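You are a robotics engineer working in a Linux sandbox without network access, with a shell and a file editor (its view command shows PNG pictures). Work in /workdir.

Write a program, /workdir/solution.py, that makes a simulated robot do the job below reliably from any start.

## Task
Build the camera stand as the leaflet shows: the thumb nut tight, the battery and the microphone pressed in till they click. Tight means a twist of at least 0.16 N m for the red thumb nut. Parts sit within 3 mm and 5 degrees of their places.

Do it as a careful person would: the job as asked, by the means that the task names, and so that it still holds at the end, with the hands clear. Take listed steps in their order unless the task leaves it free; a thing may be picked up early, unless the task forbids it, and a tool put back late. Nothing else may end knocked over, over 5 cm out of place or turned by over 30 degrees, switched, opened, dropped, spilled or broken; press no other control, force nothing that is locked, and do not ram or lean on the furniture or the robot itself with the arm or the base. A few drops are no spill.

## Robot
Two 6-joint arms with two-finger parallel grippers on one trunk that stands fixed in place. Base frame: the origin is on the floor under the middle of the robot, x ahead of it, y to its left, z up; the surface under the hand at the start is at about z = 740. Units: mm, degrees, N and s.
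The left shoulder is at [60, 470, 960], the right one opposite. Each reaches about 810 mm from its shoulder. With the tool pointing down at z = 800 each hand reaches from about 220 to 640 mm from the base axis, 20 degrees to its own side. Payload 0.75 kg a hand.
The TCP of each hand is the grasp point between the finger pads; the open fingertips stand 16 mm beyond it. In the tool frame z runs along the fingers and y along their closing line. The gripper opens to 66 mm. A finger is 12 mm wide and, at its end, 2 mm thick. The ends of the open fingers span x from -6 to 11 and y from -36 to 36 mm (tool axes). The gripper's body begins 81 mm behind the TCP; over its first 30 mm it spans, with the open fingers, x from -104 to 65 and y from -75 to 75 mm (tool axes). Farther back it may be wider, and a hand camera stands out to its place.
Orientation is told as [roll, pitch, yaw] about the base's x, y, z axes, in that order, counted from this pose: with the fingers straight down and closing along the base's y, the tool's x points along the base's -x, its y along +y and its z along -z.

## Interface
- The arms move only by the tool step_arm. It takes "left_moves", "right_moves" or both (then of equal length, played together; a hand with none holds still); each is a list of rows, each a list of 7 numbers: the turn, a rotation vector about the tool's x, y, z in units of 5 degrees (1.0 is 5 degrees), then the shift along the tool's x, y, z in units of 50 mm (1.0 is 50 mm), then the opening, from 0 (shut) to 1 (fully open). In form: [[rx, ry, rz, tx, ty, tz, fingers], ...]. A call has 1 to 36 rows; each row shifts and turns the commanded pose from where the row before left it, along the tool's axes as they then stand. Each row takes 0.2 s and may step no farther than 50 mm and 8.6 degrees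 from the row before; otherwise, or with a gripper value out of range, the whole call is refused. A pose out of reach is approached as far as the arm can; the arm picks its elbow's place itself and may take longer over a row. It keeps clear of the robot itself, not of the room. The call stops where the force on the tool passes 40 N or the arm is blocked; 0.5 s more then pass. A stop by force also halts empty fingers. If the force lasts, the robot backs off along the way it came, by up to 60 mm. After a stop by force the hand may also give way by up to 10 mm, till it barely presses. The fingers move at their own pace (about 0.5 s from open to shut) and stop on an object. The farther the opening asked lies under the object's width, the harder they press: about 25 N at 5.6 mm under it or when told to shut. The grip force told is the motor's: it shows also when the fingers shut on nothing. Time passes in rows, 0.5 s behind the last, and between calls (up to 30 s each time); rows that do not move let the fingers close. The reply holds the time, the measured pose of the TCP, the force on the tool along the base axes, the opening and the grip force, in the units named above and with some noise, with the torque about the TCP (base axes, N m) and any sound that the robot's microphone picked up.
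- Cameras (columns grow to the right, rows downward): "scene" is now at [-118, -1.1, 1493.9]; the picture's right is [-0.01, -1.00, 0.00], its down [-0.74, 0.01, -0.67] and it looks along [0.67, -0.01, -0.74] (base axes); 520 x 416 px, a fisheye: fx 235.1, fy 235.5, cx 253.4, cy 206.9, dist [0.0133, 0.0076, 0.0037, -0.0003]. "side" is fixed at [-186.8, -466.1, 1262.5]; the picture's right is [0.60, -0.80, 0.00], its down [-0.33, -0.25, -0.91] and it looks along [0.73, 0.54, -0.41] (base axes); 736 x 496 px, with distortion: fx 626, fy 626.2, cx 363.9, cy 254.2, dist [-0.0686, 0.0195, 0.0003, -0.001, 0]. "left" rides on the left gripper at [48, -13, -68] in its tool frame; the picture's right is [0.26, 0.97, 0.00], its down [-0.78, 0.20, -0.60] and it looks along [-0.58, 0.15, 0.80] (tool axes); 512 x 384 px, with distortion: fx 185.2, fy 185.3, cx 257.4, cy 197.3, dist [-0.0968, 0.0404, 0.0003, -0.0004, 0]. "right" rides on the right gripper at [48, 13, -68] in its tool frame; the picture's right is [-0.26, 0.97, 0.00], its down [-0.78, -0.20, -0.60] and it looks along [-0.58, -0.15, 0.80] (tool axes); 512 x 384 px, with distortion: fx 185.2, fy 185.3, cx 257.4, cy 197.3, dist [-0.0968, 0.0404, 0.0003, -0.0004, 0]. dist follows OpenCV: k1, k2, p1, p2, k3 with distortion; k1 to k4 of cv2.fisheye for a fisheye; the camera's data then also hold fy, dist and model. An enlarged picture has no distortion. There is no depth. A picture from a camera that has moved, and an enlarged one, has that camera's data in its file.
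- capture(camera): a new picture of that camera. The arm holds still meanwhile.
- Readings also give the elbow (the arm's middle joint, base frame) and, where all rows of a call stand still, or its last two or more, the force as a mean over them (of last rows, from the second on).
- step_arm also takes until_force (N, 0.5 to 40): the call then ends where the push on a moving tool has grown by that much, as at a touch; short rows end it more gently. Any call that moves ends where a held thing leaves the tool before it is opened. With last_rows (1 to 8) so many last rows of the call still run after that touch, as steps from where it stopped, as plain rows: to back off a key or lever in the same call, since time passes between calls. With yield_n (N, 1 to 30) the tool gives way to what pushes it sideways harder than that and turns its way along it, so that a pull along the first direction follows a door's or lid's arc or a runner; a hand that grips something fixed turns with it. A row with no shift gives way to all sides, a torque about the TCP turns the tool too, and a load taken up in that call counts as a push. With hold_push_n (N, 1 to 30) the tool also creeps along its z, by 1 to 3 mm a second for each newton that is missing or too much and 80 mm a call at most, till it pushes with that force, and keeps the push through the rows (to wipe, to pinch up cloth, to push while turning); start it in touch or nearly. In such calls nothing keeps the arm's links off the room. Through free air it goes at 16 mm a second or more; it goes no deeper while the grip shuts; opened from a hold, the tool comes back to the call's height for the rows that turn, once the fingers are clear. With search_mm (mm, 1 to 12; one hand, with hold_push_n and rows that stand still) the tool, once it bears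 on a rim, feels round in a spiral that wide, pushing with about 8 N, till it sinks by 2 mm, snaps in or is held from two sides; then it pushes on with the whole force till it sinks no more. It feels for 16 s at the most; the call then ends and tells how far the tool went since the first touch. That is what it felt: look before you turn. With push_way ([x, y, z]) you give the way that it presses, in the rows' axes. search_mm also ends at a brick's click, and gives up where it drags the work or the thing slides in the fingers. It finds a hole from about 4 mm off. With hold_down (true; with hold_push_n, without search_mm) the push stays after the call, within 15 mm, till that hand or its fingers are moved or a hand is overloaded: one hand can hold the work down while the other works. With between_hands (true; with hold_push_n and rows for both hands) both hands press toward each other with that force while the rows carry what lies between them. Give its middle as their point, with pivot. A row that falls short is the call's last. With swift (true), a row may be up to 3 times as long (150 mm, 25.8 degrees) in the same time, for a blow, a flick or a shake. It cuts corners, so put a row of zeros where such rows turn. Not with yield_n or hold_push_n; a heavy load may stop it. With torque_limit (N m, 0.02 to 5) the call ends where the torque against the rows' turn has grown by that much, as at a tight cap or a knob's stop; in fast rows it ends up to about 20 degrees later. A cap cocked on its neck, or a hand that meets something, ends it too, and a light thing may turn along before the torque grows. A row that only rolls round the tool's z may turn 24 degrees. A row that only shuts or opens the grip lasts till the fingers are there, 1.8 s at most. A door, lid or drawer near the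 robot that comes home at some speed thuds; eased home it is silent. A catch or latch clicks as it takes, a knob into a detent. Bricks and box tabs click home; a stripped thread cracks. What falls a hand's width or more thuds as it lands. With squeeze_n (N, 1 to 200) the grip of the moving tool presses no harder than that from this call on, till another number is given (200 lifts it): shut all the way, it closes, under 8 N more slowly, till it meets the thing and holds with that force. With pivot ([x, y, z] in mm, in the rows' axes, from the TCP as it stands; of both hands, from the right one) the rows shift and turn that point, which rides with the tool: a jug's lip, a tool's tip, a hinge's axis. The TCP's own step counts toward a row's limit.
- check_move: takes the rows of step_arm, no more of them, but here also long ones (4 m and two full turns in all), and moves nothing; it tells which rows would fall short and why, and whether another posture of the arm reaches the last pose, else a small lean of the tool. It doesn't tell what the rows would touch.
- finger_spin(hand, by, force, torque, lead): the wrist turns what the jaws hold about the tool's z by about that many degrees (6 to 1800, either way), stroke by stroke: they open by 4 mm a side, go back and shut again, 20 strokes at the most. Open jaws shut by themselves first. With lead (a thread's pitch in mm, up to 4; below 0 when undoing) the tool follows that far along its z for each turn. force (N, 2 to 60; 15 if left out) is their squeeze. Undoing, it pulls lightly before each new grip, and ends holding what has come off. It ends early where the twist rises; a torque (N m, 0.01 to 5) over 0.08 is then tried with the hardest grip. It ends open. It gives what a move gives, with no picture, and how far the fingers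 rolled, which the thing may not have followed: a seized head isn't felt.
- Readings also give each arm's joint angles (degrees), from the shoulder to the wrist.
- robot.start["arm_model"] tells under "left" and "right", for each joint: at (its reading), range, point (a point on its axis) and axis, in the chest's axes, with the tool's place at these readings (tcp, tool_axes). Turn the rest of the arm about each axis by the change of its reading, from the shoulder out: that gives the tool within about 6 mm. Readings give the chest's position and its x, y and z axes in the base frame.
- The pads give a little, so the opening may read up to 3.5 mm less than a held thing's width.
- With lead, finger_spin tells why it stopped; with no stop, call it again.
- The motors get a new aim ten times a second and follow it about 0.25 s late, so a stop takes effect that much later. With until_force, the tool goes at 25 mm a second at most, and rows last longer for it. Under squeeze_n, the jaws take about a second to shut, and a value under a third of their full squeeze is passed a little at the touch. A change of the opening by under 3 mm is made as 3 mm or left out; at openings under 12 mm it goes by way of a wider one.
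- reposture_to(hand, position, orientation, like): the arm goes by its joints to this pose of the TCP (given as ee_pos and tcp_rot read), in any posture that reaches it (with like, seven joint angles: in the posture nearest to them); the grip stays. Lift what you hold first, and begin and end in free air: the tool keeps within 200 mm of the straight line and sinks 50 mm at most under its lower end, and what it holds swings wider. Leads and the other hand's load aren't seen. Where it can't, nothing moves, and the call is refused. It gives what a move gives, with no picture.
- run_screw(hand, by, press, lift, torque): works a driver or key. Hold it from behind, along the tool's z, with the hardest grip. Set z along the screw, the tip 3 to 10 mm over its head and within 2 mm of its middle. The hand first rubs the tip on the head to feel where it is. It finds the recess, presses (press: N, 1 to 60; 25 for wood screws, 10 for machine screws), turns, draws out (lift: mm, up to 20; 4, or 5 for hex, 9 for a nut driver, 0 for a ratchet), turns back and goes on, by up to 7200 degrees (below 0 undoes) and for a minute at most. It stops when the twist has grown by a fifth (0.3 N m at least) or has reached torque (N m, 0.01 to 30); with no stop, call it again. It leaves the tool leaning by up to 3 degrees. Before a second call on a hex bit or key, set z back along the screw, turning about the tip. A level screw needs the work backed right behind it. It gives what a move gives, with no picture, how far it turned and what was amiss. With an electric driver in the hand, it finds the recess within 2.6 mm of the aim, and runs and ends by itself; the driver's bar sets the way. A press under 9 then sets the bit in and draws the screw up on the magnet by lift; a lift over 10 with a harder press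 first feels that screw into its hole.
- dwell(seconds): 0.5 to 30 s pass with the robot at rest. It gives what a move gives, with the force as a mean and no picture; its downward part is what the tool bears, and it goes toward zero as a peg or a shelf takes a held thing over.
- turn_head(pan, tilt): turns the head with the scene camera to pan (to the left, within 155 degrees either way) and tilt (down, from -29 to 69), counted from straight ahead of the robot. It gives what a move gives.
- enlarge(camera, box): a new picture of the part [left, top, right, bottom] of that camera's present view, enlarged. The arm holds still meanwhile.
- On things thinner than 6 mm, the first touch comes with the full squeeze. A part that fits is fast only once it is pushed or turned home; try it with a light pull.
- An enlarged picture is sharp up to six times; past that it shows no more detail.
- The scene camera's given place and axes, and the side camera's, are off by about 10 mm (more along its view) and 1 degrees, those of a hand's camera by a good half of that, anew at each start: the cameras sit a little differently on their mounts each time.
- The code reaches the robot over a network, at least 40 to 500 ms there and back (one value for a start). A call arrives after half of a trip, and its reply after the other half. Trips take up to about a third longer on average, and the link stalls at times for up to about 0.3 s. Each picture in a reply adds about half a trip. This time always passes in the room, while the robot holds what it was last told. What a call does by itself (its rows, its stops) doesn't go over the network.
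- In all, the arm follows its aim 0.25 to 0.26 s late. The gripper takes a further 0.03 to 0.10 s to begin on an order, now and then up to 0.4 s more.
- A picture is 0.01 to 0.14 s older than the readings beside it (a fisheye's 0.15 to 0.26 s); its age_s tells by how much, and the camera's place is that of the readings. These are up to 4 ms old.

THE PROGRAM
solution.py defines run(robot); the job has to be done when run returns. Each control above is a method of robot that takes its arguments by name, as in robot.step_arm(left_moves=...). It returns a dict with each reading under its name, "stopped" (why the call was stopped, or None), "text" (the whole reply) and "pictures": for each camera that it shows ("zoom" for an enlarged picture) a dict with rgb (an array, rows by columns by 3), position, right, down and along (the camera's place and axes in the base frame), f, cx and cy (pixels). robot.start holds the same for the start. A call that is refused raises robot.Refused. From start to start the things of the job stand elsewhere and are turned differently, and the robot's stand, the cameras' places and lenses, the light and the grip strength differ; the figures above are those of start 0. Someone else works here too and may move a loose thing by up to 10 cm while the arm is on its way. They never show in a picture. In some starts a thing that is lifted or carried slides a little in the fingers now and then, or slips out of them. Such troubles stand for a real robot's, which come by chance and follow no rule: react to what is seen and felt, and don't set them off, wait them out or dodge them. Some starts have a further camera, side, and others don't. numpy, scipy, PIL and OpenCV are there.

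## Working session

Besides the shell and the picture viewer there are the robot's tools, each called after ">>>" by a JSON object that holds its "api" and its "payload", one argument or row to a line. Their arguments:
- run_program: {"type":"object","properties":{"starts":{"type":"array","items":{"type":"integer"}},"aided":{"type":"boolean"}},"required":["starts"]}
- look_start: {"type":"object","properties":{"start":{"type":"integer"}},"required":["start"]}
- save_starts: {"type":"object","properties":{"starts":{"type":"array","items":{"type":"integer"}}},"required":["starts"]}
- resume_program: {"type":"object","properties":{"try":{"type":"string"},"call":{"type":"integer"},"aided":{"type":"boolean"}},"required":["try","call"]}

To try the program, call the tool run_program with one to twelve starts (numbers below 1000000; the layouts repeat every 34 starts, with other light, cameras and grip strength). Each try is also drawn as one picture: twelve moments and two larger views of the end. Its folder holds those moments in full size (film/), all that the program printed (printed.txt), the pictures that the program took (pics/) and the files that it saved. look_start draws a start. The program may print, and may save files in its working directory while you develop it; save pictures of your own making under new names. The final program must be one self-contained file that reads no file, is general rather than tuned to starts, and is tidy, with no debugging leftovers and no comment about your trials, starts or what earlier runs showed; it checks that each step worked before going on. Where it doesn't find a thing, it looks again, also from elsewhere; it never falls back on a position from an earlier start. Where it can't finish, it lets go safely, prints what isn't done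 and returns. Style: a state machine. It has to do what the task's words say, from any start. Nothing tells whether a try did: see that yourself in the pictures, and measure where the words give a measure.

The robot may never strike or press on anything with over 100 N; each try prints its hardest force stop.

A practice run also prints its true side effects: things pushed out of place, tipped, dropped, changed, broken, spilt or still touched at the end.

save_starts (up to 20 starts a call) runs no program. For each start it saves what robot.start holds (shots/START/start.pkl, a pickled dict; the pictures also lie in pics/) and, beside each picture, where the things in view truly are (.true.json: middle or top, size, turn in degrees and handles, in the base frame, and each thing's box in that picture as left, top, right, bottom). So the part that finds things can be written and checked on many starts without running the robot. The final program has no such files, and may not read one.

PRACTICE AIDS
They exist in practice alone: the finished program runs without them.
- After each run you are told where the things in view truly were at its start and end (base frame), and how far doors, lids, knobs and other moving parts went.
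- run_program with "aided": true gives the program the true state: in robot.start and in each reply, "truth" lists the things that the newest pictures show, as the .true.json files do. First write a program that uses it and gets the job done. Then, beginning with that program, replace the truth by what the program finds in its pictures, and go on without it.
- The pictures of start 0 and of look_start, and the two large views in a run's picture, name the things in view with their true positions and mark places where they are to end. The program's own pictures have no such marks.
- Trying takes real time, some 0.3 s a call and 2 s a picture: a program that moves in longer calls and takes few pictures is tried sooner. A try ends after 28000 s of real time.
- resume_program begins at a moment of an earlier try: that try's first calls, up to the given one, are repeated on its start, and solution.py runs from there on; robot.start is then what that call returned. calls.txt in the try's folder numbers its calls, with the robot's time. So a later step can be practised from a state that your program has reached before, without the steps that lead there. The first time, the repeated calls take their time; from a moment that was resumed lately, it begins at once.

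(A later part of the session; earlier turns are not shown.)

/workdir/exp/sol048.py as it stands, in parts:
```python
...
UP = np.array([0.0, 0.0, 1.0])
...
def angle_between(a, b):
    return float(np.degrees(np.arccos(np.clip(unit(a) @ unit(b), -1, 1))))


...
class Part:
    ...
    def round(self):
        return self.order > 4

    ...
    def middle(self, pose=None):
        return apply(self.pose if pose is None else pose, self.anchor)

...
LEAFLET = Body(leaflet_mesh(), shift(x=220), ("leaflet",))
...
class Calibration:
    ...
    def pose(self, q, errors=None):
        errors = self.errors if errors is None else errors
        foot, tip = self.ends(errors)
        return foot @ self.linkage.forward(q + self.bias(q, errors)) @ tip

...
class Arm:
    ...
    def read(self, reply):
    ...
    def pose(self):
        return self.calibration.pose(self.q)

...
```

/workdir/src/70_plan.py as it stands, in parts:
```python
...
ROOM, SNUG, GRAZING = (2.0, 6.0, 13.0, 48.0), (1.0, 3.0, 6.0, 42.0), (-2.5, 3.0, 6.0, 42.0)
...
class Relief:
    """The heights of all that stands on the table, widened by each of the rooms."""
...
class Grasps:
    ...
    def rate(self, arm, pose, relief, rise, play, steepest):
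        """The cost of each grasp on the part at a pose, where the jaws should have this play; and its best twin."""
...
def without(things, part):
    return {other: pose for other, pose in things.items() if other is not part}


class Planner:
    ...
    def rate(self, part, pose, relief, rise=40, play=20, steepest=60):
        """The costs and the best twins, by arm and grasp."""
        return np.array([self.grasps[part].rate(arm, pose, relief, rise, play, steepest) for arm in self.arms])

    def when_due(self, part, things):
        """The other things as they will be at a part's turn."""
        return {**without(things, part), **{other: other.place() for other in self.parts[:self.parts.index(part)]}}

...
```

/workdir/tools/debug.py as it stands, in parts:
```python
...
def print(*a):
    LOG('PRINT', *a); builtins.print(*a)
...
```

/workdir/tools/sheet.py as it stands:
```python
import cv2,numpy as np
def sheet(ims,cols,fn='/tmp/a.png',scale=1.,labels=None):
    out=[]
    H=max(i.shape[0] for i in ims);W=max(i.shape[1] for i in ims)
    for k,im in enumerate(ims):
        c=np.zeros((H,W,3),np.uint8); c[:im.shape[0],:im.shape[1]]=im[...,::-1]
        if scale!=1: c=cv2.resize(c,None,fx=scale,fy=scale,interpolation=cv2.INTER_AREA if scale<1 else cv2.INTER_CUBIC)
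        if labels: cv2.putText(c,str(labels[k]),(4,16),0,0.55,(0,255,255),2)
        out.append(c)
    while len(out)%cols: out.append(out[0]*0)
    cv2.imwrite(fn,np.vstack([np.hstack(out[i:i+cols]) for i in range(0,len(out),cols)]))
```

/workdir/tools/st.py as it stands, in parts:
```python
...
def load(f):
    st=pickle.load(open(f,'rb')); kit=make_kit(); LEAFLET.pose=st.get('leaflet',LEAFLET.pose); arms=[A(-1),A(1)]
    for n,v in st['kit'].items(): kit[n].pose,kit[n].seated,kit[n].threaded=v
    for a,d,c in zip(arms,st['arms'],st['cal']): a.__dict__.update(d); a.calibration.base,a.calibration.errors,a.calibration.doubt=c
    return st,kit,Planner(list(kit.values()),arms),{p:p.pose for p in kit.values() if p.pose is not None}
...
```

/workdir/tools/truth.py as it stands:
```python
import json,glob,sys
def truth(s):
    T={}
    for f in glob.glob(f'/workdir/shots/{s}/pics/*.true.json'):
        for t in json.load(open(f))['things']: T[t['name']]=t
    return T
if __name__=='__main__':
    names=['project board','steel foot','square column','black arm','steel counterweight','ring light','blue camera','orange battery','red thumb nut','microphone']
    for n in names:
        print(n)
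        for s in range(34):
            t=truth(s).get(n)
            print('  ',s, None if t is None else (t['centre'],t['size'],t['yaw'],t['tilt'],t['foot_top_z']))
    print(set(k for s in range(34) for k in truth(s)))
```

```bash
cd /workdir && sed -n 355,376p runs/054_start1025/log.txt; ls runs/054_start1025/o | sed -n 128,140p; cat tools/dev.py | head -60; cat /tmp/tf.py
```

```text
1161.9 1429 == survey ring light call 418
1178.7 1471   weigh#0 ring light 0.75 [ -6.4 -68.5 164.3] t1.9 y-91 moved 2.4 1.9
1178.7 1471   weigh#0 camera 0.41 [127.5  26.8   9.1] t0.7 y9 moved 0.7 1.7
1178.7 1472   weigh#0 battery 0.61 [ -4.4 109.6  20.2] t7.3 y-1 moved 4.3 7.3
1178.7 1472   weigh#0 thumb nut 0.66 [ -4.5  41.8 181.4] t0.9 y-1 moved 1.7 0.9
1178.7 1472   weigh#0 microphone 0.49 [ -68.2 -196.1    7.1] t48.6 y22 moved 0.6 1.6
1178.7 1473   weigh#0 counterweight 0.60 [ -2.2 103.9 167.4] t1.1 y-91 moved 2.8 1.1
1178.7 1473   survey#131
1178.7 1473 == plan camera call 420
1178.7 1473   move camera left cost 2.2  w 60 final tilts 19 20 [ 22.  59.  47.  18.  65. -62.] [ 48.  33.  68. -16.  66.  53.]
1178.7 1473 == reach camera call 420
1215.3 1489   fit#132 hand[-0.1 -0.6 -0.7 -0.1  0.2  0. ] foot[ 0.3  1.3  0.  -0.  -0.   0.5] colum[ 0.  -0.1 -0.2  0.1  0.1 -0. ] brd 0.71/0.70 foot 0.67/0.61 colu 0.51/0.16
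1215.3 1490   weigh#133 camera 0.60 [127.6  25.9   8.9] t0.7 y9 moved 1.6 1.4
1219.4 1493   fit#134 hand[ 0.2 -0.8 -0.7 -0.2  0.  -0.1] foot[ 1.1  1.4  0.  -0.  -0.   0.5] brd 0.70/0.68 foot 0.73/0.65
1219.4 1493   weigh#135 camera 0.52 [128.2  25.4   7.9] t0.4 y9 moved 1.3 0.3
1232.0 1502   settle l from [-1.   0.5 -0.6  0.3  0.1 -0.5] to [-0.1 -0.2 -2.2 -0.1 -0.1  0. ] calls 6
1232.0 1502 == grasp camera call 431
1233.5 1504   width 37.7
1233.5 1504 PRINT Setback: the jaws do not hold the camera.
1233.5 1504 == recover camera call 432
1239.9 1510 == survey camera call 435
1250.5 1520   weigh#0 ring light 0.74 [ -6.  -68.4 163.9] t1.3 y-91 moved 2.7 1.3
128_weigh.jpg
129_weigh.jpg
130_weigh.jpg
131_survey.jpg
132_fit.jpg
133_weigh.jpg
134_fit.jpg
135_weigh.jpg
136_survey.jpg
137_fit.jpg
138_fit.jpg
139_fit.jpg
140_fit.jpg
import sys,glob,pickle,json,time,os
sys.path.insert(0,'/workdir/tools')
from sheet import sheet
from truth import truth
for _f in sorted(glob.glob(os.environ.get('SRC','/workdir/src/*.py'))): exec(compile(open(_f).read(),_f,'exec'))
np.set_printoptions(precision=2,suppress=True,linewidth=170)
def told(p):
    R=np.c_[p['right'],p['down'],p['along']]; U,_,V=np.linalg.svd(R); return frame(U@V,p['position'])
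def pinhole(p):
    if 'dist' not in p: return p
    K=np.array([[p['f'],0,p['cx']-.5],[0,p['fy'],p['cy']-.5],[0,0,1]]); N=K.copy(); N[0,0]=N[1,1]=175
    h,w=p['rgb'].shape[:2]
    m=cv2.initUndistortRectifyMap(K,np.array(p['dist']),None,N,(w,h),cv2.CV_32FC1)
    q=dict(p); q['rgb']=cv2.remap(p['rgb'],*m,cv2.INTER_CUBIC); q['f']=175; q.pop('dist'); return q
def overlay(v,bodies,gamma=0.6,scale=1,col=(255,0,255),crop=None):
    im=(255*(v.rgb/255.)**gamma).astype(np.uint8)
    e=cv2.morphologyEx(v.hidden,cv2.MORPH_GRADIENT,np.ones((2,2),np.uint8)); im[e>0]=(0,255,255)
    if scale!=1: im=cv2.resize(im,None,fx=scale,fy=scale,interpolation=cv2.INTER_CUBIC)
    for b in bodies:
        o=Outline(v,b,bodies,np.zeros(3),5000)
        for u in (o.uv+.5)*scale-.5:
            im[int(round(u[1])),int(round(u[0]))]=col
    return im
def plot(panels,W=1400,H=170,out='/tmp/a.png'):
    ims=[]
    for series in panels:
        im=np.full((H,W,3),255,np.uint8); lo=min(np.min(s) for s in series); hi=max(np.max(s) for s in series)+1e-6
        Y=lambda v:H-8-(v-lo)/(hi-lo)*(H-16)
        cv2.line(im,(0,int(Y(0))),(W,int(Y(0))),(200,200,200)); cv2.line(im,(0,H-1),(W,H-1),(0,0,0))
        for s,c in zip(series,((220,0,0),(0,0,220),(0,150,0),(0,0,0),(200,0,200))):
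            p=np.c_[np.linspace(50,W-5,len(s)),Y(np.array(s))].astype(np.int32); cv2.polylines(im,[p],False,c,1,cv2.LINE_AA)
        cv2.putText(im,'%.2f'%hi,(0,14),0,.45,(0,0,0)); cv2.putText(im,'%.2f'%lo,(0,H-6),0,.45,(0,0,0)); ims.append(im)
    cv2.imwrite(out,np.vstack(ims))
exec(open('/workdir/tools/dev.py').read())
def load(run,n):
    p=json.load(open(f'/workdir/runs/{run}/pics/{n:03d}_zoom.json')); p['rgb']=cv2.imread(f'/workdir/runs/{run}/pics/{n:03d}_zoom.png')[...,::-1].copy(); return p
def job(run,seated):
    j=Job.__new__(Job); j.kit=make_kit(); j.parts=list(j.kit.values()); j.foot=j.parts[0]; j.foot.pose=j.foot.seat; j.foot.seated=True
    ns=sorted(int(os.path.basename(f).split('_')[0]) for f in glob.glob(f'/workdir/runs/{run}/pics/*_zoom.png'))
    p=load(run,ns[0]); v=View(p,camera_pose(p)); assert find_board(v,list(j.bodies().values())); base=v.pose@inv(camera_pose(p))
    def views(ks):
        nonlocal base
        vs=[View(q,base@camera_pose(q),('scene',)) for q in (load(run,k) for k in ks)]
        fit=Fit(vs,list(j.bodies().values()),{'scene':spread(4,.4) if ks[0]==ns[1] else spread(.5,.1),**j.stand_play(np.zeros(3))},np.zeros(3),count=600).solve('scene'); base=fit.motion('scene')@base; return vs
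    views(ns[1:4])
    for q in j.parts[1:seated]: q.pose,q.seated=q.place(),True
    return j,views,ns
_m=Fit.matched
def matched(self,body=None):
    r=_m(self,body); SC.append(r[0]); return r
Fit.matched=matched; SC=[]
if __name__=='__main__':
    j,views,ns=job('048_start1025',4); vs=views([418,419,420]); SC.clear(); t=time.time(); j.follow_foot(vs)
    print(np.array(SC),time.time()-t, j.foot.pose[:3,3], log_rot(j.foot.pose[:3,:3]), j.kit['column'].pose[:3,3]+[473,160,0])
    for s in (1024,1026,1027,1028,1029,1030,1031,1032,1033,1034,1051):
        j,views,ns=job(f'048_start{s}',9); vs=views(ns[-3:]); SC.clear(); t=time.time(); j.follow_foot(vs)
        print(s,np.array(SC),'%.1f'%(time.time()-t), j.foot.pose[:3,3], log_rot(j.foot.pose[:3,:3])[2].round(1))
```

```bash
cd /workdir && grep -h "  move " runs/*/log.txt | awk '{print $4, $5}' | sort | uniq -c | sort -rn | head; echo; grep -H "move camera" runs/0[2-5]*/log.txt | grep "w 60" | sed 's/runs\///' | cut -c1-170
```

```text
    204 thumb nut
    133 battery left
     89 column left
     77 arm left
     75 counterweight right
     73 ring light
     68 microphone right
     68 counterweight left
     66 camera right
     46 left w

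026_start3/log.txt:1599.8 2398   move camera left cost 4.2  w 60 final tilts 45 45 [ 84.  62.  57. -53.  61. 103.] [ 59.  34.  76. -50.  54. -97.]
028_start36/log.txt:1234.8 1563   move camera right cost 4.9  w 60 final tilts 16 50 [ 66.  37.  92. -19.  52.  94.] [ 58.  33.  81. -55.  55. -89.]
028_start37/log.txt:1248.3 1494   move camera right cost 9.9  w 60 RELAY [ -60. -312.   30.] t90.0 y0 tilts 10 10 [  59.   34.  100.    8.   52. -121.] [ 38.  35.  97. -1
028_start37/log.txt:1347.4 1586   move camera right cost 4.5  w 60 final tilts 40 50 [ 17.  32. 116.  64.  42.  50.] [ 65.  54.  42. -52.  67.  77.]
028_start39/log.txt:1387.1 1689   move camera left cost 2.3  w 60 final tilts 18 20 [ 22.  59.  46.  18.  66. -62.] [ 48.  33.  68. -16.  66.  53.]
029_start11/log.txt:1253.4 1813   move camera right cost 5.9  w 60 final tilts 35 55 [ -1.  26. 131.  56.  47.  35.] [ 64.  54.  45. -53.  67.  83.]
029_start19/log.txt:  98.3  323   move camera right cost 6.5  w 60 RELAY [  -0. -350.    9.] t0.0 y30 tilts 25 25 [36. 59. 49. -2. 48.  4.] [ 23.  30. 107. -38.  48. 109.
029_start24/log.txt:1604.4 2147   move camera right cost 9.4  w 60 RELAY [ -34.  -275.8   30. ] t90.0 y30 tilts 5 5 [62. 35. 98.  2. 48. 27.] [ 21.  29. 108.  -8.  40. -9
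029_start24/log.txt:1701.7 2239   move camera right cost 4.1  w 60 final tilts 40 50 [ 1. 42. 94. 36. 68. 38.] [ 57.  24.  96. -62.  43.  92.]
029_start33/log.txt:1212.4 1788   move camera left cost 3.9  w 60 final tilts 45 45 [ 62.  59.  57. -53.  53.  92.] [ 49.  48.  49. -41.  57.  65.]
029_start70/log.txt:1440.1 2094   move camera right cost 7.9  w 60 RELAY [  60. -260.    9.] t0.0 y-180 tilts 9 45 [63. 38. 90. -9. 52. 85.] [ 8. 48. 83. 58. 61. 64.]
030_start19/log.txt: 138.9  654   move camera right cost 6.5  w 60 RELAY [  -0. -350.    9.] t0.0 y30 tilts 25 25 [36. 59. 49. -3. 49.  4.] [ 23.  30. 107. -38.  48. 109.
031_start24/log.txt:1603.3 2710   move camera right cost 9.4  w 60 RELAY [ -20. -272.   30.] t90.0 y-0 tilts 5 5 [62. 35. 98.  3. 48. 28.] [ 21.  30. 106.  -7.  43. -66.]
031_start24/log.txt:1719.5 2807   move camera right cost 4.1  w 60 final tilts 40 50 [ -1.  34. 113.  55.  48.  44.] [ 57.  24.  96. -62.  43.  94.]
037_start147/log.txt:1271.1 1781   move camera right cost 4.3  w 60 final tilts 35 55 [ -1.  25. 131.  55.  47.  37.] [ 64.  52.  48. -53.  66.  85.]
037_start169/log.txt:1275.4 1840   move camera left cost 3.9  w 60 final tilts 45 45 [ 62.  59.  58. -53.  53.  92.] [ 49.  49.  49. -41.  58.  65.]
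037_start194/log.txt:1220.2 1768   move camera right cost 9.7  w 60 RELAY [ -14.  -275.8   30. ] t90.0 y30 tilts 5 5 [61. 36. 96.  2. 49. 27.] [ 21.  31. 103.  -9.  42. -
037_start194/log.txt:1305.1 1852   move camera right cost 4.1  w 60 final tilts 45 45 [-0. 47. 85. 37. 74. 38.] [ 56.  24.  92. -53.  45.  84.]
045_start1019/log.txt:1897.3 1766   move camera left cost 4.0  w 60 final tilts 45 45 [ 62.  59.  58. -53.  53.  92.] [ 49.  49.  48. -40.  58.  64.]
053_start1025/log.txt:1436.1  586   move camera left cost 3.6  w 60 final tilts 44 45 [  -7.   49.   77.   48.   69. -117.] [  8.  22.  96.  52.  39. -77.]
054_start1025/log.txt:1178.7 1473   move camera left cost 2.2  w 60 final tilts 19 20 [ 22.  59.  47.  18.  65. -62.] [ 48.  33.  68. -16.  66.  53.]
054_start1039/log.txt:  98.2  511   move camera right cost 6.6  w 60 RELAY [  -0. -350.    9.] t0.0 y30 tilts 25 25 [37. 59. 48. -4. 49.  5.] [ 23.  30. 106. -38.  48. 10
054_start1044/log.txt:1237.0 1590   move camera right cost 9.4  w 60 RELAY [ -24.  -275.8   30. ] t90.0 y30 tilts 6 5 [62. 36. 97.  3. 49. 27.] [ 21.  30. 105.  -8.  41. 
054_start1044/log.txt:1329.1 1666   move camera right cost 4.1  w 60 final tilts 45 45 [ 0. 46. 89. 38. 73. 37.] [ 56.  24.  92. -53.  45.  84.]
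054_start1053/log.txt:1530.9 1856   move camera left cost 3.9  w 60 final tilts 45 45 [ 62.  59.  57. -53.  54.  92.] [ 50.  49.  49. -41.  58.  65.]
054_start1059/log.txt:1172.4 1434   move camera left cost 2.4  w 60 final tilts 19 20 [ 22.  60.  45.  18.  67. -61.] [ 48.  33.  69. -16.  66.  53.]
```

```bash
cd /workdir && python3 -c "
import cv2,numpy as np
a=cv2.imread('runs/054_start1025/o/133_weigh.jpg'); b=cv2.imread('runs/054_start1025/o/135_weigh.jpg')
print(a.shape,b.shape)
cv2.imwrite('/tmp/a.png',cv2.resize(np.vstack([a,b]),None,fx=1.4,fy=1.4))
"; sed -n 562,580p runs/054_start1025/calls.txt | cut -c1-200; ls runs/054_start1025/film
```

```text
(384, 1024, 3) (384, 1024, 3)
562 1173.2 s step_arm
563 1178.7 s step_arm
564 1178.8 s enlarge
565 1179.0 s enlarge
566 1179.3 s enlarge
567 1204.5 s reposture_to
568 1212.7 s step_arm
569 1215.3 s step_arm
570 1215.5 s enlarge
571 1215.7 s enlarge
572 1219.4 s step_arm
573 1219.5 s enlarge
574 1219.8 s enlarge
575 1223.2 s step_arm
576 1224.7 s step_arm
577 1226.2 s step_arm
578 1227.6 s step_arm
579 1229.1 s step_arm
580 1230.5 s step_arm
00_0s.png
01_59s.png
02_130s.png
03_261s.png
04_412s.png
05_574s.png
06_909s.png
07_1205s.png
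08_1505s.png
09_1867s.png
10_2195s.png
11_2659s.png
```

View /tmp/a.png

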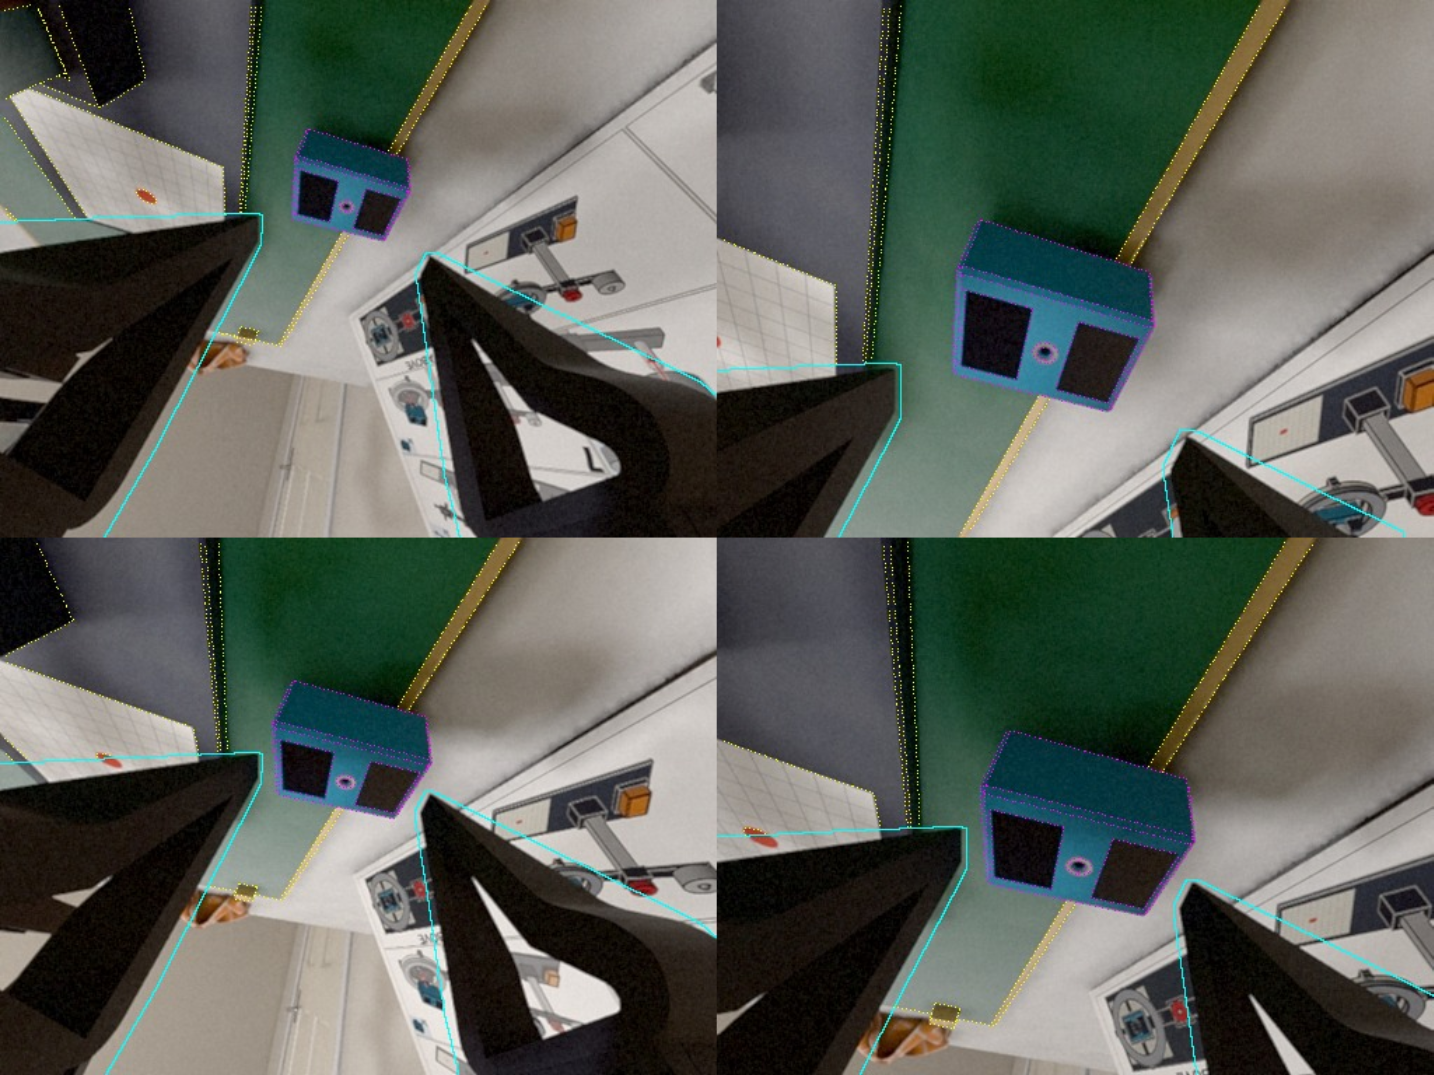

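```bash
cd /workdir && grep -n "find camera 0.[1-9]\|plan camera\|PRINT" runs/054_start1025/log.txt | sed -n 4,60p | cut -c1-150; ls tools; cat tools/st.py 2>/dev/null | head -40
```

```text
363:1178.7 1473 == plan camera call 420
373:1233.5 1504 PRINT Setback: the jaws do not hold the camera.
393:1336.4 1591   find camera 0.36 [144.4  12.2  38.7] t89.9 y-58
406:1435.9 1647 PRINT Setback: the camera is not to be seen.
426:1531.8 1724   find camera 0.79 [144.4  11.5  39.9] t89.3 y49
429:1552.2 1749   find camera 0.41 [145.2  10.8  38. ] t89.9 y92
438:1574.2 1763 == plan camera call 497
439:1574.2 1763 PRINT No hand can bring the camera to its place from where it seems to lie.
442:1589.6 1775   find camera 0.41 [143.9  11.6  40.2] t90.4 y154
451:1643.5 1809   find camera 0.33 [145.1   9.8  39. ] t91.6 y140
464:1733.1 1856 PRINT Setback: the camera is not to be seen.
474:1741.2 1865 == plan camera call 530
475:1741.2 1866 PRINT No hand can bring the camera to its place from where it seems to lie.
478:1758.2 1878   find camera 0.44 [144.1  10.7  40.3] t90.8 y144
488:1853.3 1931   find camera 0.35 [144.2  12.3  39.6] t90.3 y-138
501:1950.0 1980 PRINT Setback: the camera is not to be seen.
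511:1958.8 1989 == plan camera call 572
512:1958.8 1990 PRINT No hand can bring the camera to its place from where it seems to lie.
524:2044.9 2036   find camera 0.77 [144.5  11.6  39.7] t89.3 y47
527:2065.1 2059   find camera 0.44 [145.1  10.3  38.3] t90.2 y115
536:2087.4 2072 == plan camera call 595
537:2087.4 2073 PRINT No hand can bring the camera to its place from where it seems to lie.
540:2103.4 2084   find camera 0.46 [144.4  11.1  39.3] t90.3 y151
543:2119.4 2105   find camera 0.42 [144.8  10.5  38.9] t90.5 y140
552:2140.9 2118 == plan camera call 602
553:2140.9 2119 PRINT No hand can bring the camera to its place from where it seems to lie.
556:2157.4 2132   find camera 0.40 [144.4  10.6  40.1] t90.8 y143
566:2253.7 2188   find camera 0.32 [144.4  12.1  38.4] t89.8 y-50
579:2352.8 2243 PRINT Setback: the camera is not to be seen.
589:2361.3 2253 == plan camera call 644
590:2361.3 2254 PRINT No hand can bring the camera to its place from where it seems to lie.
602:2447.2 2303   find camera 0.78 [144.4  11.6  39.8] t89.3 y35
605:2467.0 2327   find camera 0.43 [145.1  10.5  38.5] t90.3 y118
614:2489.8 2341 == plan camera call 667
615:2489.8 2342 PRINT No hand can bring the camera to its place from where it seems to lie.
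618:2506.2 2354   find camera 0.44 [143.9  11.2  40.3] t90.4 y141
627:2560.1 2389   find camera 0.33 [145.2  10.1  38.5] t90.5 y156
640:2650.2 2436 PRINT Setback: the camera is not to be seen.
650:2658.0 2445 PRINT Not done: the camera is not fitted.
651:2658.0 2445 PRINT Not done: the microphone is not fitted.
ba.py
debug.py
debug_cfg.py
dev.py
ed.py
gm.py
gm2.py
lg.sh
pics.py
pm.py
sheet.py
show.py
st.py
truth.py
exec(open('/workdir/tools/dev.py').read())
class A(Arm):
    def __init__(s,side): s.side=side; s.linkage=Linkage(side); s.calibration=Calibration(s.linkage)
def load(f):
    st=pickle.load(open(f,'rb')); kit=make_kit(); LEAFLET.pose=st.get('leaflet',LEAFLET.pose); arms=[A(-1),A(1)]
    for n,v in st['kit'].items(): kit[n].pose,kit[n].seated,kit[n].threaded=v
    for a,d,c in zip(arms,st['arms'],st['cal']): a.__dict__.update(d); a.calibration.base,a.calibration.errors,a.calibration.doubt=c
    return st,kit,Planner(list(kit.values()),arms),{p:p.pose for p in kit.values() if p.pose is not None}
def desc(m):
    if m is None or not np.isfinite(m.cost): return None
    a,b=m.part.pose@m.grasp,m.target@m.grasp
    return '%s %s c%.1f w%s %s t%.0f>%.0f %s %s'%(m.part.name,m.arm.name,m.cost,m.width,'final' if m.final else 'relay%s'%m.target[:3,3].round(),angle_between(a[:3,2],-UP),angle_between(b[:3,2],-UP),m.arm.joints(a).round(),'snug'*(m.room==SNUG))
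```

```bash
cd /workdir && cat src/50_find.py
```

```text
# ---------------------------------------------------------------- finding things

BOARD = Body(board_mesh(), np.eye(4))
LEAFLET = Body(leaflet_mesh(), shift(x=220), ("leaflet",))
TABLE = 740.0
ZONE = (-240, 280, -540, 540)
# Scores of a part's fit: beyond doubt, likely right, worth a try, and enough where the part is expected.
SURE, LIKELY, POSSIBLE, FAINT = 0.55, 0.4, 0.2, 0.15
# Print on the battery is darker than what lies round it by more than this share.
INK = 0.1


def find_board(view, bodies):
    """Moves a view from the base frame into the board's frame; tells whether it shows the board."""
    green = cv2.morphologyEx((view.colours[GREEN] > 0.5).astype(np.uint8), cv2.MORPH_OPEN, np.ones((2, 2), np.uint8))
    joined = cv2.morphologyEx(green, cv2.MORPH_CLOSE, np.ones((9, 9), np.uint8))
    count, labels, stats, _ = cv2.connectedComponentsWithStats(joined)
    if count < 2:
        return False
    rows, columns = np.nonzero(labels == 1 + np.argmax(stats[1:, cv2.CC_STAT_AREA]))
    points = view.on_plane(np.c_[columns, rows], TABLE + MAT)[:, :2].astype(np.float32)
    (x, y), (a, b), yaw = cv2.minAreaRect(points)
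    yaw = (yaw + (90 if a > b else 0) + 90) % 180 - 90
    view.pose = inv(frame(rot_z(yaw), (x, y, TABLE))) @ view.pose
    view.nodes = ("scene",)
    fit = Fit([view], bodies, {"scene": spread(15, 1.5)}, np.zeros(3), count=700).solve("scene")
    return fit.matched()[0] > 0.4


def find_leaflet(view):
    """Measures where behind the board the leaflet stands; tells whether the view shows it."""
    view.nodes, start, results = (), LEAFLET.pose, []
    for x, y, yaw in itertools.product((-25, 0, 25), (-40, 0, 40), (-7, 0, 7)):
        LEAFLET.pose = start @ frame(rot_z(yaw), (x, y, 0))
        fit = Fit([view], [LEAFLET], {"leaflet": spread((10, 14, 0.5), (0.1, 0.5, 2.5))}, LEAFLET.pose[:3, 3])
        results.append((np.mean(fit.solve("leaflet").matched()), LEAFLET.pose))
    score, pose = best_of(results)
    LEAFLET.pose = pose if score > POSSIBLE else start
    return score > POSSIBLE


def off_limits(points):
    """Whether these points lie off the table, or where the head camera sees the leaflet's drawings of the parts."""
    x, y, z = np.moveaxis(apply(inv(LEAFLET.pose), points), -1, 0)
    return (points[..., 0] < -222) | (x + np.maximum(z - 30, 0) > -8) & (np.abs(y) < 225)


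def likelihood(part, pose):
    """Less than 1 for a pose that the part would hardly keep, or that reaches into the board's fittings."""
    if off_limits(part.middle(pose)):
        return 0.3
    points = apply(pose, part.skin)
    inside = np.mean(points[:, 2] < ground(points) - 2)
    lean = np.abs(angle_between(pose[2, :3], UP) - np.degrees(np.arccos(part.ups[:part.steady, 2]))).min()
    unpropped = ramp(lean, 3, 8) * (np.ptp(ground(points)) == 0)
    unsteady = 0.2 * max(ramp(lean, 12, 60), unpropped) + 0.3 * part.round * ramp(lean, 60, 75)
    return ramp(inside, 0.5, 0.2) * (1 - unsteady)


def rough_guesses(part, view):
    """Slides the part's resting poses over the table; gives (score, pose) where they suit the picture."""
    step = 4.0 + part.radius / 30
    spots = np.stack(np.meshgrid(np.arange(*ZONE[:2], step), np.arange(*ZONE[2:], step), [0.0]), -1).reshape(-1, 3)
    spots = spots[~off_limits(spots)]
    spots[:, 2] = floor(spots)
    to_camera = inv(view.pose)
    local = apply(to_camera, spots + min(part.anchor[2], 15) * UP)
    uv = view.pixels(local)
    scale = view.f / np.median(local[view.shows(uv), 2]) if view.shows(uv).any() else 1.0
    if part.colour == STEEL:
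        lure = blurred(view.edge_maps(0).max(0), scale * min(part.radius, 70) * 2) * 6 / 255
    else:
        lure = blurred(view.colours[part.colour], scale * 24)
    if part.colour == ORANGE:
        lure *= ramp(blurred(view.colours[ORANGE], scale * 110), 0.6, 0.35)
    inside = np.all((uv > 0) & (uv < view.size), 1) & (local[:, 2] > 60)
    keep = inside & (lookup(lure, *uv.T) > 0.2)
    spots, local = spots[keep], local[keep]
    cells = np.unique(np.round(local[:, :2] / local[:, 2:] / 0.4), axis=0, return_inverse=True)[1].ravel()
    found = []
    for cell in np.unique(cells):
        here = spots[cells == cell]
        middle = here.mean(0)
        middle[2] = floor(middle)
        moves = ((here - middle) @ to_camera[:3, :3].T).astype(np.float32)[:, None]
        reach = int(np.clip(2 ** np.round(np.log2(view.f / apply(to_camera, middle)[2] * step * 0.8)), 2, 16))
        edges = view.edge_maps(reach) - 0.5 * view.edge_maps(reach).mean(0, np.float32)
        for up in part.ups:
            for yaw in part.yaws(up, 360 / np.ceil(part.radius * 0.7)):
                body = Body(part.mesh, part.lying(up, yaw, *middle[:2]))
                outline = Outline(view, body, [body], middle, 60, whole=True)
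                dabs = apply(body.pose, part.dabs)
                seen = np.flatnonzero(view.unblocked(dabs, [body]))[::2]
                if len(outline.points) < 10 or len(seen) < 5:
                    continue
                at = view.pixels(apply(to_camera, dabs[seen]).astype(np.float32) + moves)
                colour = view.average(view.colours, part.dab_colours[seen], at, 0.3)
                good = np.flatnonzero(colour >= 0.6 * colour.max())
                at = view.pixels(apply(to_camera, outline.points).astype(np.float32) + moves[good])
                score = (view.average(edges, outline.turn, at, 13) / 255 + 0.1) * colour[good]
                for _ in range(12 if part.round and up[2] == 1 else 3):
                    best = np.argmax(score)
                    pose = shift(*(here[good[best]] - middle)) @ body.pose
                    found.append((score[best] * likelihood(part, pose), pose))
                    score[np.linalg.norm(here[good] - here[good[best]], axis=1) < (12 if part.round else 30)] = 0
    return found


def colour_match(part, pose, views, others):
    """How well the colours agree where the part shows, and the largest share of it that one view shows."""
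    body, dabs = Body(part.mesh, pose), apply(pose, part.dabs)
    values, colours, halo, share = [np.zeros(0)], [np.zeros(0, int)], [0.0], 0.0
    for view in views:
        uv = view.project(dabs)
        facing = view.unblocked(dabs, [body])
        seen = facing & view.shows(uv) & view.unblocked(dabs, others)
        values.append(view.values(view.colours, part.dab_colours[seen], uv[seen]))
        colours.append(part.dab_colours[seen])
        share = max(share, seen.sum() / max(facing.sum(), 1))
        if part.colour in (RED, ORANGE, BLUE):
            rim = cv2.convexHull(uv.astype(np.float32))[:, 0]
            halo.append(view.values(view.colours, part.colour, rim + 0.4 * (rim - rim.mean(0))).mean())
    values, colours = np.concatenate(values), np.concatenate(colours)
    if not len(values):
        return 0.0, 0.0
    return np.average(values, weights=np.bincount(colours)[colours] ** -0.5) * (1 - max(halo)), share


def grounded(part, pose, eye):
    """Slides a pose along the line of sight till the part rests on the table or the board."""
    ray = part.middle(pose) - eye
    for _ in range(2):
        points = apply(pose, part.skin)
        pose = shift(*(ray / ray[2] * np.quantile(floor(points) - points[:, 2], 0.995))) @ pose
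    return pose


def laid_flat(part, pose, eye):
    """The pose put right, if the part seems to lie on a steady side and on even ground; else None."""
    ups = np.concatenate([apply(T, part.ups[:part.steady]) for T in part.twins]) @ pose[:3, :3].T
    up = ups[np.argmax(ups[:, 2])]
    flat = grounded(part, twist(np.r_[0, 0, 0, log_rot(rot_between(up, UP))], part.middle(pose)) @ pose, eye)
    even = np.ptp(floor(apply(flat, part.skin))) == 0
    return flat if even and angle_between(up, UP) < 12 and gap(pose, flat)[0] < 20 else None


def print_on(pose, views, others):
    """Above 0 if the views show print on the side of the battery that z points out of; below 0 if it is plain."""
    points = apply(pose, np.array(list(itertools.product(np.linspace(-24, 24, 97), np.linspace(-4, 4, 9), [26.2]))))
    marks = []
    for view in views:
        uv, slant = view.project(points), angle_between(pose[:3, 2], view.pose[:3, 3] - points.mean(0))
        image = cv2.blur(lookup(view.rgb, *uv.T).reshape(97, 9, 3).astype(np.float32), (3, 1))
        red, green, blue = cv2.morphologyEx(image, cv2.MORPH_CLOSE, np.ones((17, 1), np.uint8)).reshape(-1, 3).T
        seen = view.shows(uv) & view.unblocked(points, others) & (red > 1.15 * green) & (red > 1.5 * blue)
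        seen = cv2.erode(seen.reshape(97, 9).astype(np.uint8), np.ones((7, 1), np.uint8)).ravel() > 0
        if seen.mean() > 0.5 and slant < 82:
            mark = np.percentile(1 - image[..., 0].ravel()[seen] / red[seen], 88) - INK
            marks.append(mark if mark > 0 else mark * ramp(slant, 82, 60))
    return np.mean(marks) if marks else 0.0


def read_label(part, views, others):
    """Turns the battery's pose about its long axis so that its z points out of the printed side.

    Its ink keeps what has been seen of the four sides."""
    poses = np.array([part.pose @ twist(np.array([0, 0, 0, 90.0 * k, 0, 0]), part.anchor) for k in range(4)])
    for k, pose in enumerate(poses):
        mark = print_on(pose, views, others)
        part.ink[k] = 0.3 * part.ink[k] + mark if mark else 0.95 * part.ink[k]
    best = np.argmax(part.ink + 0.005 * np.round(poses[:, 2, 2]))
    part.pose, part.ink = poses[best], np.roll(part.ink, -best)


def weigh(part, pose, views, others, doubt):
    """Fits the part near pose; gives how well it then suits the pictures (0 to 1), and its pose."""
    views = [view for view in views if view.shows(view.project(apply(pose, part.dabs))).mean() > 0.2]
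    body = Body(part.mesh, pose, ("part",))
    fit = Fit(views, [body] + others, {"part": doubt}, part.middle(pose), count=160).solve("part")
    colour, share = colour_match(part, body.pose, views, others)
    return np.mean(fit.matched(body)) * colour * min(1.0, share / 0.35), body.pose


def find(part, views, others, barred=()):
    """Looks for a part anywhere on the table; gives how well the best guess suits the pictures, and its pose."""
    def attempt(guess):
        turn, results = min(10.0, 400 / part.radius), []
        for lean in (turn, 1.0)[:1 + (likelihood(part, guess) == 1)]:
            score, pose = weigh(part, guess, views, others, spread((4, 4, 3), (lean, lean, turn)))
            if views[0].nodes == ("scene",):
                pose = grounded(part, pose, views[0].pose[:3, 3])
            results.append((score * likelihood(part, pose), pose))
        return best_of(results)

    guesses = sorted((g for view in views for g in rough_guesses(part, view)), key=lambda g: -g[0])
    tried, (score, pose) = [], (0.0, None)
    for promise, guess in guesses:
        if len(tried) >= (8 if score > SURE else 30) or promise < (0.5 if score > SURE else 0.3) * guesses[0][0]:
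            break
        near = [p for p in tried if np.linalg.norm(part.middle(p) - part.middle(guess)) < 20]
        alike = any(gap(part.nearest_twin(guess, p), p)[1] < 25 and gap(guess, p)[0] < 10 for p in near)
        if len(near) < 7 and not alike and all(np.linalg.norm(part.middle(guess) - spot) > 25 for spot in barred):
            tried.append(guess)
            score, pose = best_of([(score, pose), attempt(guess)])
    if pose is not None:
        score, pose = best_of([(score, pose), attempt(pose)])
    return score, pose
```

```bash
cd /workdir && cat > /tmp/t1.py <<'X'
exec(open('/workdir/tools/st.py').read())
for f in ('0690_plan_came','0853_plan_came'):
    st,kit,pl,things=load(f'/workdir/runs/054_start1025/s/{f}.pkl'); c=kit['camera']
    print(c.pose, c.middle(), LEAFLET.pose[:3,3], [a.shoulder for a in pl.arms])
    for room in (ROOM,SNUG,GRAZING):
        for th in (without(things,c),{kit['foot']:kit['foot'].pose}):
            r=pl.rate(c,c.pose,Relief(th,room),c.rise,steepest=75)[:,0]
            print(room,len(th),r.min(1),np.isfinite(r).sum(1))
g=pl.grasps[c]; print(len(g.poses), np.unique(g.widths,return_counts=True))
for w in (42,60):
    print(w,[(G[0,:3,2].round(2).tolist(),G[0,:3,3].round().tolist()) for G,ww in zip(g.poses,g.widths) if ww==w][:400:6])
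X
python3 /tmp/t1.py
```

```text
[[ -0.    -0.15  -0.99 145.2 ]
 [  0.01   0.99  -0.15  10.82]
 [  1.    -0.01   0.    38.  ]
 [  0.     0.     0.     1.  ]] [117.52   6.58  38.04] [237.46  10.93   0.35] [array([-394.53,  310.73,  225.43]), array([-388.68, -629.21,  216.5 ])]
(2.0, 6.0, 13.0, 48.0) 8 [inf inf] [0 0]
(2.0, 6.0, 13.0, 48.0) 1 [0.14  inf] [28  0]
(1.0, 3.0, 6.0, 42.0) 8 [inf inf] [0 0]
(1.0, 3.0, 6.0, 42.0) 1 [0.14  inf] [35  0]
(-2.5, 3.0, 6.0, 42.0) 8 [inf inf] [0 0]
(-2.5, 3.0, 6.0, 42.0) 1 [0.14  inf] [35  0]
[[ -0.01  -0.15  -0.99 145.15]
 [  0.01   0.99  -0.15  10.32]
 [  1.    -0.01  -0.    38.27]
 [  0.     0.     0.     1.  ]] [117.47   6.06  38.15] [237.46  10.93   0.35] [array([-394.53,  310.73,  225.43]), array([-388.68, -629.21,  216.5 ])]
(2.0, 6.0, 13.0, 48.0) 8 [inf inf] [0 0]
(2.0, 6.0, 13.0, 48.0) 1 [0.14  inf] [28  0]
(1.0, 3.0, 6.0, 42.0) 8 [inf inf] [0 0]
(1.0, 3.0, 6.0, 42.0) 1 [0.14  inf] [37  0]
(-2.5, 3.0, 6.0, 42.0) 8 [inf inf] [0 0]
(-2.5, 3.0, 6.0, 42.0) 1 [0.14  inf] [37  0]
432 (array([42, 60]), array([144, 288]))
42 [([0.0, 0.0, -1.0], [4.0, 0.0, 42.0]), ([-0.5, 0.0, -0.87], [7.0, 0.0, 39.0]), ([-0.87, 0.0, -0.5], [9.0, 0.0, 35.0]), ([-1.0, 0.0, -0.0], [8.0, 0.0, 30.0]), ([-0.87, 0.0, 0.5], [5.0, 0.0, 27.0]), ([-0.5, 0.0, 0.87], [1.0, 0.0, 25.0]), ([-0.0, 0.0, 1.0], [-3.0, 0.0, 26.0]), ([0.5, 0.0, 0.87], [-7.0, 0.0, 29.0]), ([0.87, 0.0, 0.5], [-9.0, 0.0, 33.0]), ([1.0, 0.0, 0.0], [-8.0, 0.0, 38.0]), ([0.87, 0.0, -0.5], [-5.0, 0.0, 41.0]), ([0.5, 0.0, -0.87], [-1.0, 0.0, 43.0]), ([0.0, 0.0, -1.0], [4.0, 0.0, 46.0]), ([-0.5, 0.0, -0.87], [9.0, 0.0, 43.0]), ([-0.87, 0.0, -0.5], [13.0, 0.0, 37.0]), ([-1.0, 0.0, -0.0], [12.0, 0.0, 30.0]), ([-0.87, 0.0, 0.5], [9.0, 0.0, 25.0]), ([-0.5, 0.0, 0.87], [3.0, 0.0, 21.0]), ([-0.0, 0.0, 1.0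], [-3.0, 0.0, 22.0]), ([0.5, 0.0, 0.87], [-9.0, 0.0, 25.0]), ([0.87, 0.0, 0.5], [-13.0, 0.0, 31.0]), ([1.0, 0.0, 0.0], [-12.0, 0.0, 38.0]), ([0.87, 0.0, -0.5], [-9.0, 0.0, 43.0]), ([0.5, 0.0, -0.87], [-3.0, 0.0, 47.0])]
60 [([0.0, 0.0, 1.0], [0.0, 4.0, 26.0]), ([0.0, -0.5, 0.87], [0.0, 7.0, 29.0]), ([0.0, -0.87, 0.5], [0.0, 9.0, 33.0]), ([0.0, -1.0, 0.0], [0.0, 8.0, 38.0]), ([0.0, -0.87, -0.5], [0.0, 5.0, 41.0]), ([0.0, -0.5, -0.87], [0.0, 1.0, 43.0]), ([0.0, -0.0, -1.0], [0.0, -3.0, 42.0]), ([0.0, 0.5, -0.87], [0.0, -7.0, 39.0]), ([0.0, 0.87, -0.5], [0.0, -9.0, 35.0]), ([0.0, 1.0, -0.0], [0.0, -8.0, 30.0]), ([0.0, 0.87, 0.5], [0.0, -5.0, 27.0]), ([0.0, 0.5, 0.87], [0.0, -1.0, 25.0]), ([0.0, 0.0, 1.0], [0.0, 4.0, 22.0]), ([0.0, -0.5, 0.87], [0.0, 9.0, 25.0]), ([0.0, -0.87, 0.5], [0.0, 13.0, 31.0]), ([0.0, -1.0, 0.0], [0.0, 12.0, 38.0]), ([0.0, -0.87, -0.5], [0.0, 9.0, 43.0]), ([0.0, -0.5, -0.87], [0.0, 3.0, 47.0]), ([0.0, -0.0, -1.0], [0.0, -3.0, 46.0]), ([0.0, 0.5, -0.87], [0.0, -9.0, 43.0]), ([0.0, 0.87, -0.5], [0.0, -13.0, 37.0]), ([0.0, 1.0, -0.0], [0.0, -12.0, 31.0]), ([0.0, 0.87, 0.5], [0.0, -9.0, 25.0]), ([0.0, 0.5, 0.87], [0.0, -3.0, 21.0]), ([0.0, 0.0, 1.0], [0.0, 4.0, 20.0]), ([0.0, -0.5, 0.87], [0.0, 7.0, 23.0]), ([0.0, -0.87, 0.5], [0.0, 9.0, 27.0]), ([0.0, -1.0, 0.0], [0.0, 8.0, 32.0]), ([0.0, -0.87, -0.5], [0.0, 5.0, 35.0]), ([0.0, -0.5, -0.87], [0.0, 1.0, 37.0]), ([0.0, -0.0, -1.0], [0.0, -3.0, 36.0]), ([0.0, 0.5, -0.87], [0.0, -7.0, 33.0]), ([0.0, 0.87, -0.5], [0.0, -9.0, 29.0]), ([0.0, 1.0, -0.0], [0.0, -8.0, 24.0]), ([0.0, 0.87, 0.5], [0.0, -5.0, 21.0]), ([0.0, 0.5, 0.87], [0.0, -1.0, 19.0]), ([0.0, 0.0, 1.0], [0.0, 4.0, 16.0]), ([0.0, -0.5, 0.87], [0.0, 9.0, 19.0]), ([0.0, -0.87, 0.5], [0.0, 13.0, 25.0]), ([0.0, -1.0, 0.0], [0.0, 12.0, 32.0]), ([0.0,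 -0.87, -0.5], [0.0, 9.0, 37.0]), ([0.0, -0.5, -0.87], [0.0, 3.0, 41.0]), ([0.0, -0.0, -1.0], [0.0, -3.0, 40.0]), ([0.0, 0.5, -0.87], [0.0, -9.0, 37.0]), ([0.0, 0.87, -0.5], [0.0, -13.0, 31.0]), ([0.0, 1.0, -0.0], [0.0, -12.0, 25.0]), ([0.0, 0.87, 0.5], [0.0, -9.0, 19.0]), ([0.0, 0.5, 0.87], [0.0, -3.0, 15.0])]
```

```bash
cd /workdir && cat > /tmp/t2.py <<'X'
exec(open('/workdir/tools/st.py').read())
import re
lay={}
for d in sorted(glob.glob('/workdir/runs/0[2-5]*_start*')):
    fs=sorted(glob.glob(d+'/s/*_plan_batt.pkl'))
    if fs and int(d.split('/')[-1][:3])>=28: lay[int(d.split('start')[1])%34]=fs[0]
print(len(lay))
pickle.dump(lay,open('/tmp/lay.pkl','wb'))
for l,f in sorted(lay.items()):
    st,kit,pl,things=load(f); out=[]
    for n in ('camera','microphone','counterweight','thumb nut','ring light'):
        p=kit[n]
        if p.pose is None: continue
        R=[pl.rate(p,p.pose,Relief(o,ROOM),p.rise,steepest=75)[:,0] for o in (without(things,p),pl.when_due(p,things))]
        w=[pl.grasps[p].widths[np.unravel_index(np.argmin(r),r.shape)[1]] for r in R]
        if n=='camera' or R[1].min()>R[0].min()+.3: out.append('%s %s t%.0f now %.1f/%s later %.1f/%s'%(n[:4],p.middle()[:2].round(),angle_between(p.pose[:3,2],UP),R[0].min(),w[0],R[1].min(),w[1]))
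    print(l,' | '.join(out),flush=True)
X
python3 /tmp/t2.py
```

```text
32
0 came [-183.   -1.] t1 now 0.0/42 later 0.0/42 | micr [ 104. -101.] t91 now 1.6/16.0 later inf/24.0
1 came [129.  51.] t0 now 1.2/42 later inf/42
2 came [-184.  -66.] t54 now 0.7/60 later 0.7/60 | micr [168. -91.] t100 now 3.2/3.4 later inf/24.0
3 came [-210. -216.] t90 now 0.7/60 later 0.7/60
4 came [-185.  -87.] t0 now 0.0/42 later 0.0/42 | micr [137. -68.] t90 now 1.7/24.0 later inf/24.0
5 came [128.  27.] t2 now 0.2/42 later 1.0/60
6 came [-145. -256.] t1 now 0.0/42 later 0.0/42
7 came [-179.   33.] t2 now 0.0/42 later 0.0/42
8 came [-125.   -6.] t1 now 0.0/42 later 0.6/42
10 came [-114. -320.] t0 now 0.0/42 later 0.0/42
11 came [-142. -456.] t90 now 0.7/60 later 0.7/60
12 came [-172. -312.] t0 now 0.0/42 later 0.0/42
13 came [-126.  -14.] t0 now 0.0/42 later 0.2/42
14 came [-172. -140.] t0 now 0.0/42 later 0.0/42
15 came [ 172. -389.] t0 now 0.5/42 later 0.5/42
16 came [-166.  -33.] t1 now 0.0/42 later 0.0/42
17 came [ -41. -422.] t0 now 0.0/42 later 0.0/42
18 came [-176.  -88.] t0 now 0.0/42 later 0.0/42
19 came [116. -50.] t1 now 1.1/60 later inf/42
20 came [-125. -121.] t1 now 0.0/42 later 0.4/42
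21 came [127. -51.] t1 now 0.4/42 later inf/42 | micr [ 104. -134.] t93 now 0.4/24.0 later 0.8/24.0
22 came [-179. -295.] t0 now 0.0/42 later 0.0/42
23 came [-130. -308.] t1 now 0.0/42 later 0.0/42
24 came [-206.  -51.] t89 now 0.7/60 later 0.7/60
25 came [-179.  -11.] t2 now 0.0/42 later 0.0/42
26 came [  21. -356.] t3 now 0.0/42 later 0.0/42
27 came [-172.    5.] t2 now 0.0/42 later 0.0/42
28 came [-181.   58.] t0 now 0.0/42 later 0.0/42
29 came [  61. -432.] t1 now 0.0/42 later 0.0/42
31 came [ 174. -367.] t1 now 0.0/42 later 0.0/42
32 came [-108. -368.] t2 now 0.0/42 later 0.0/42
33 came [  27. -345.] t2 now 0.7/60 later 0.7/60
```

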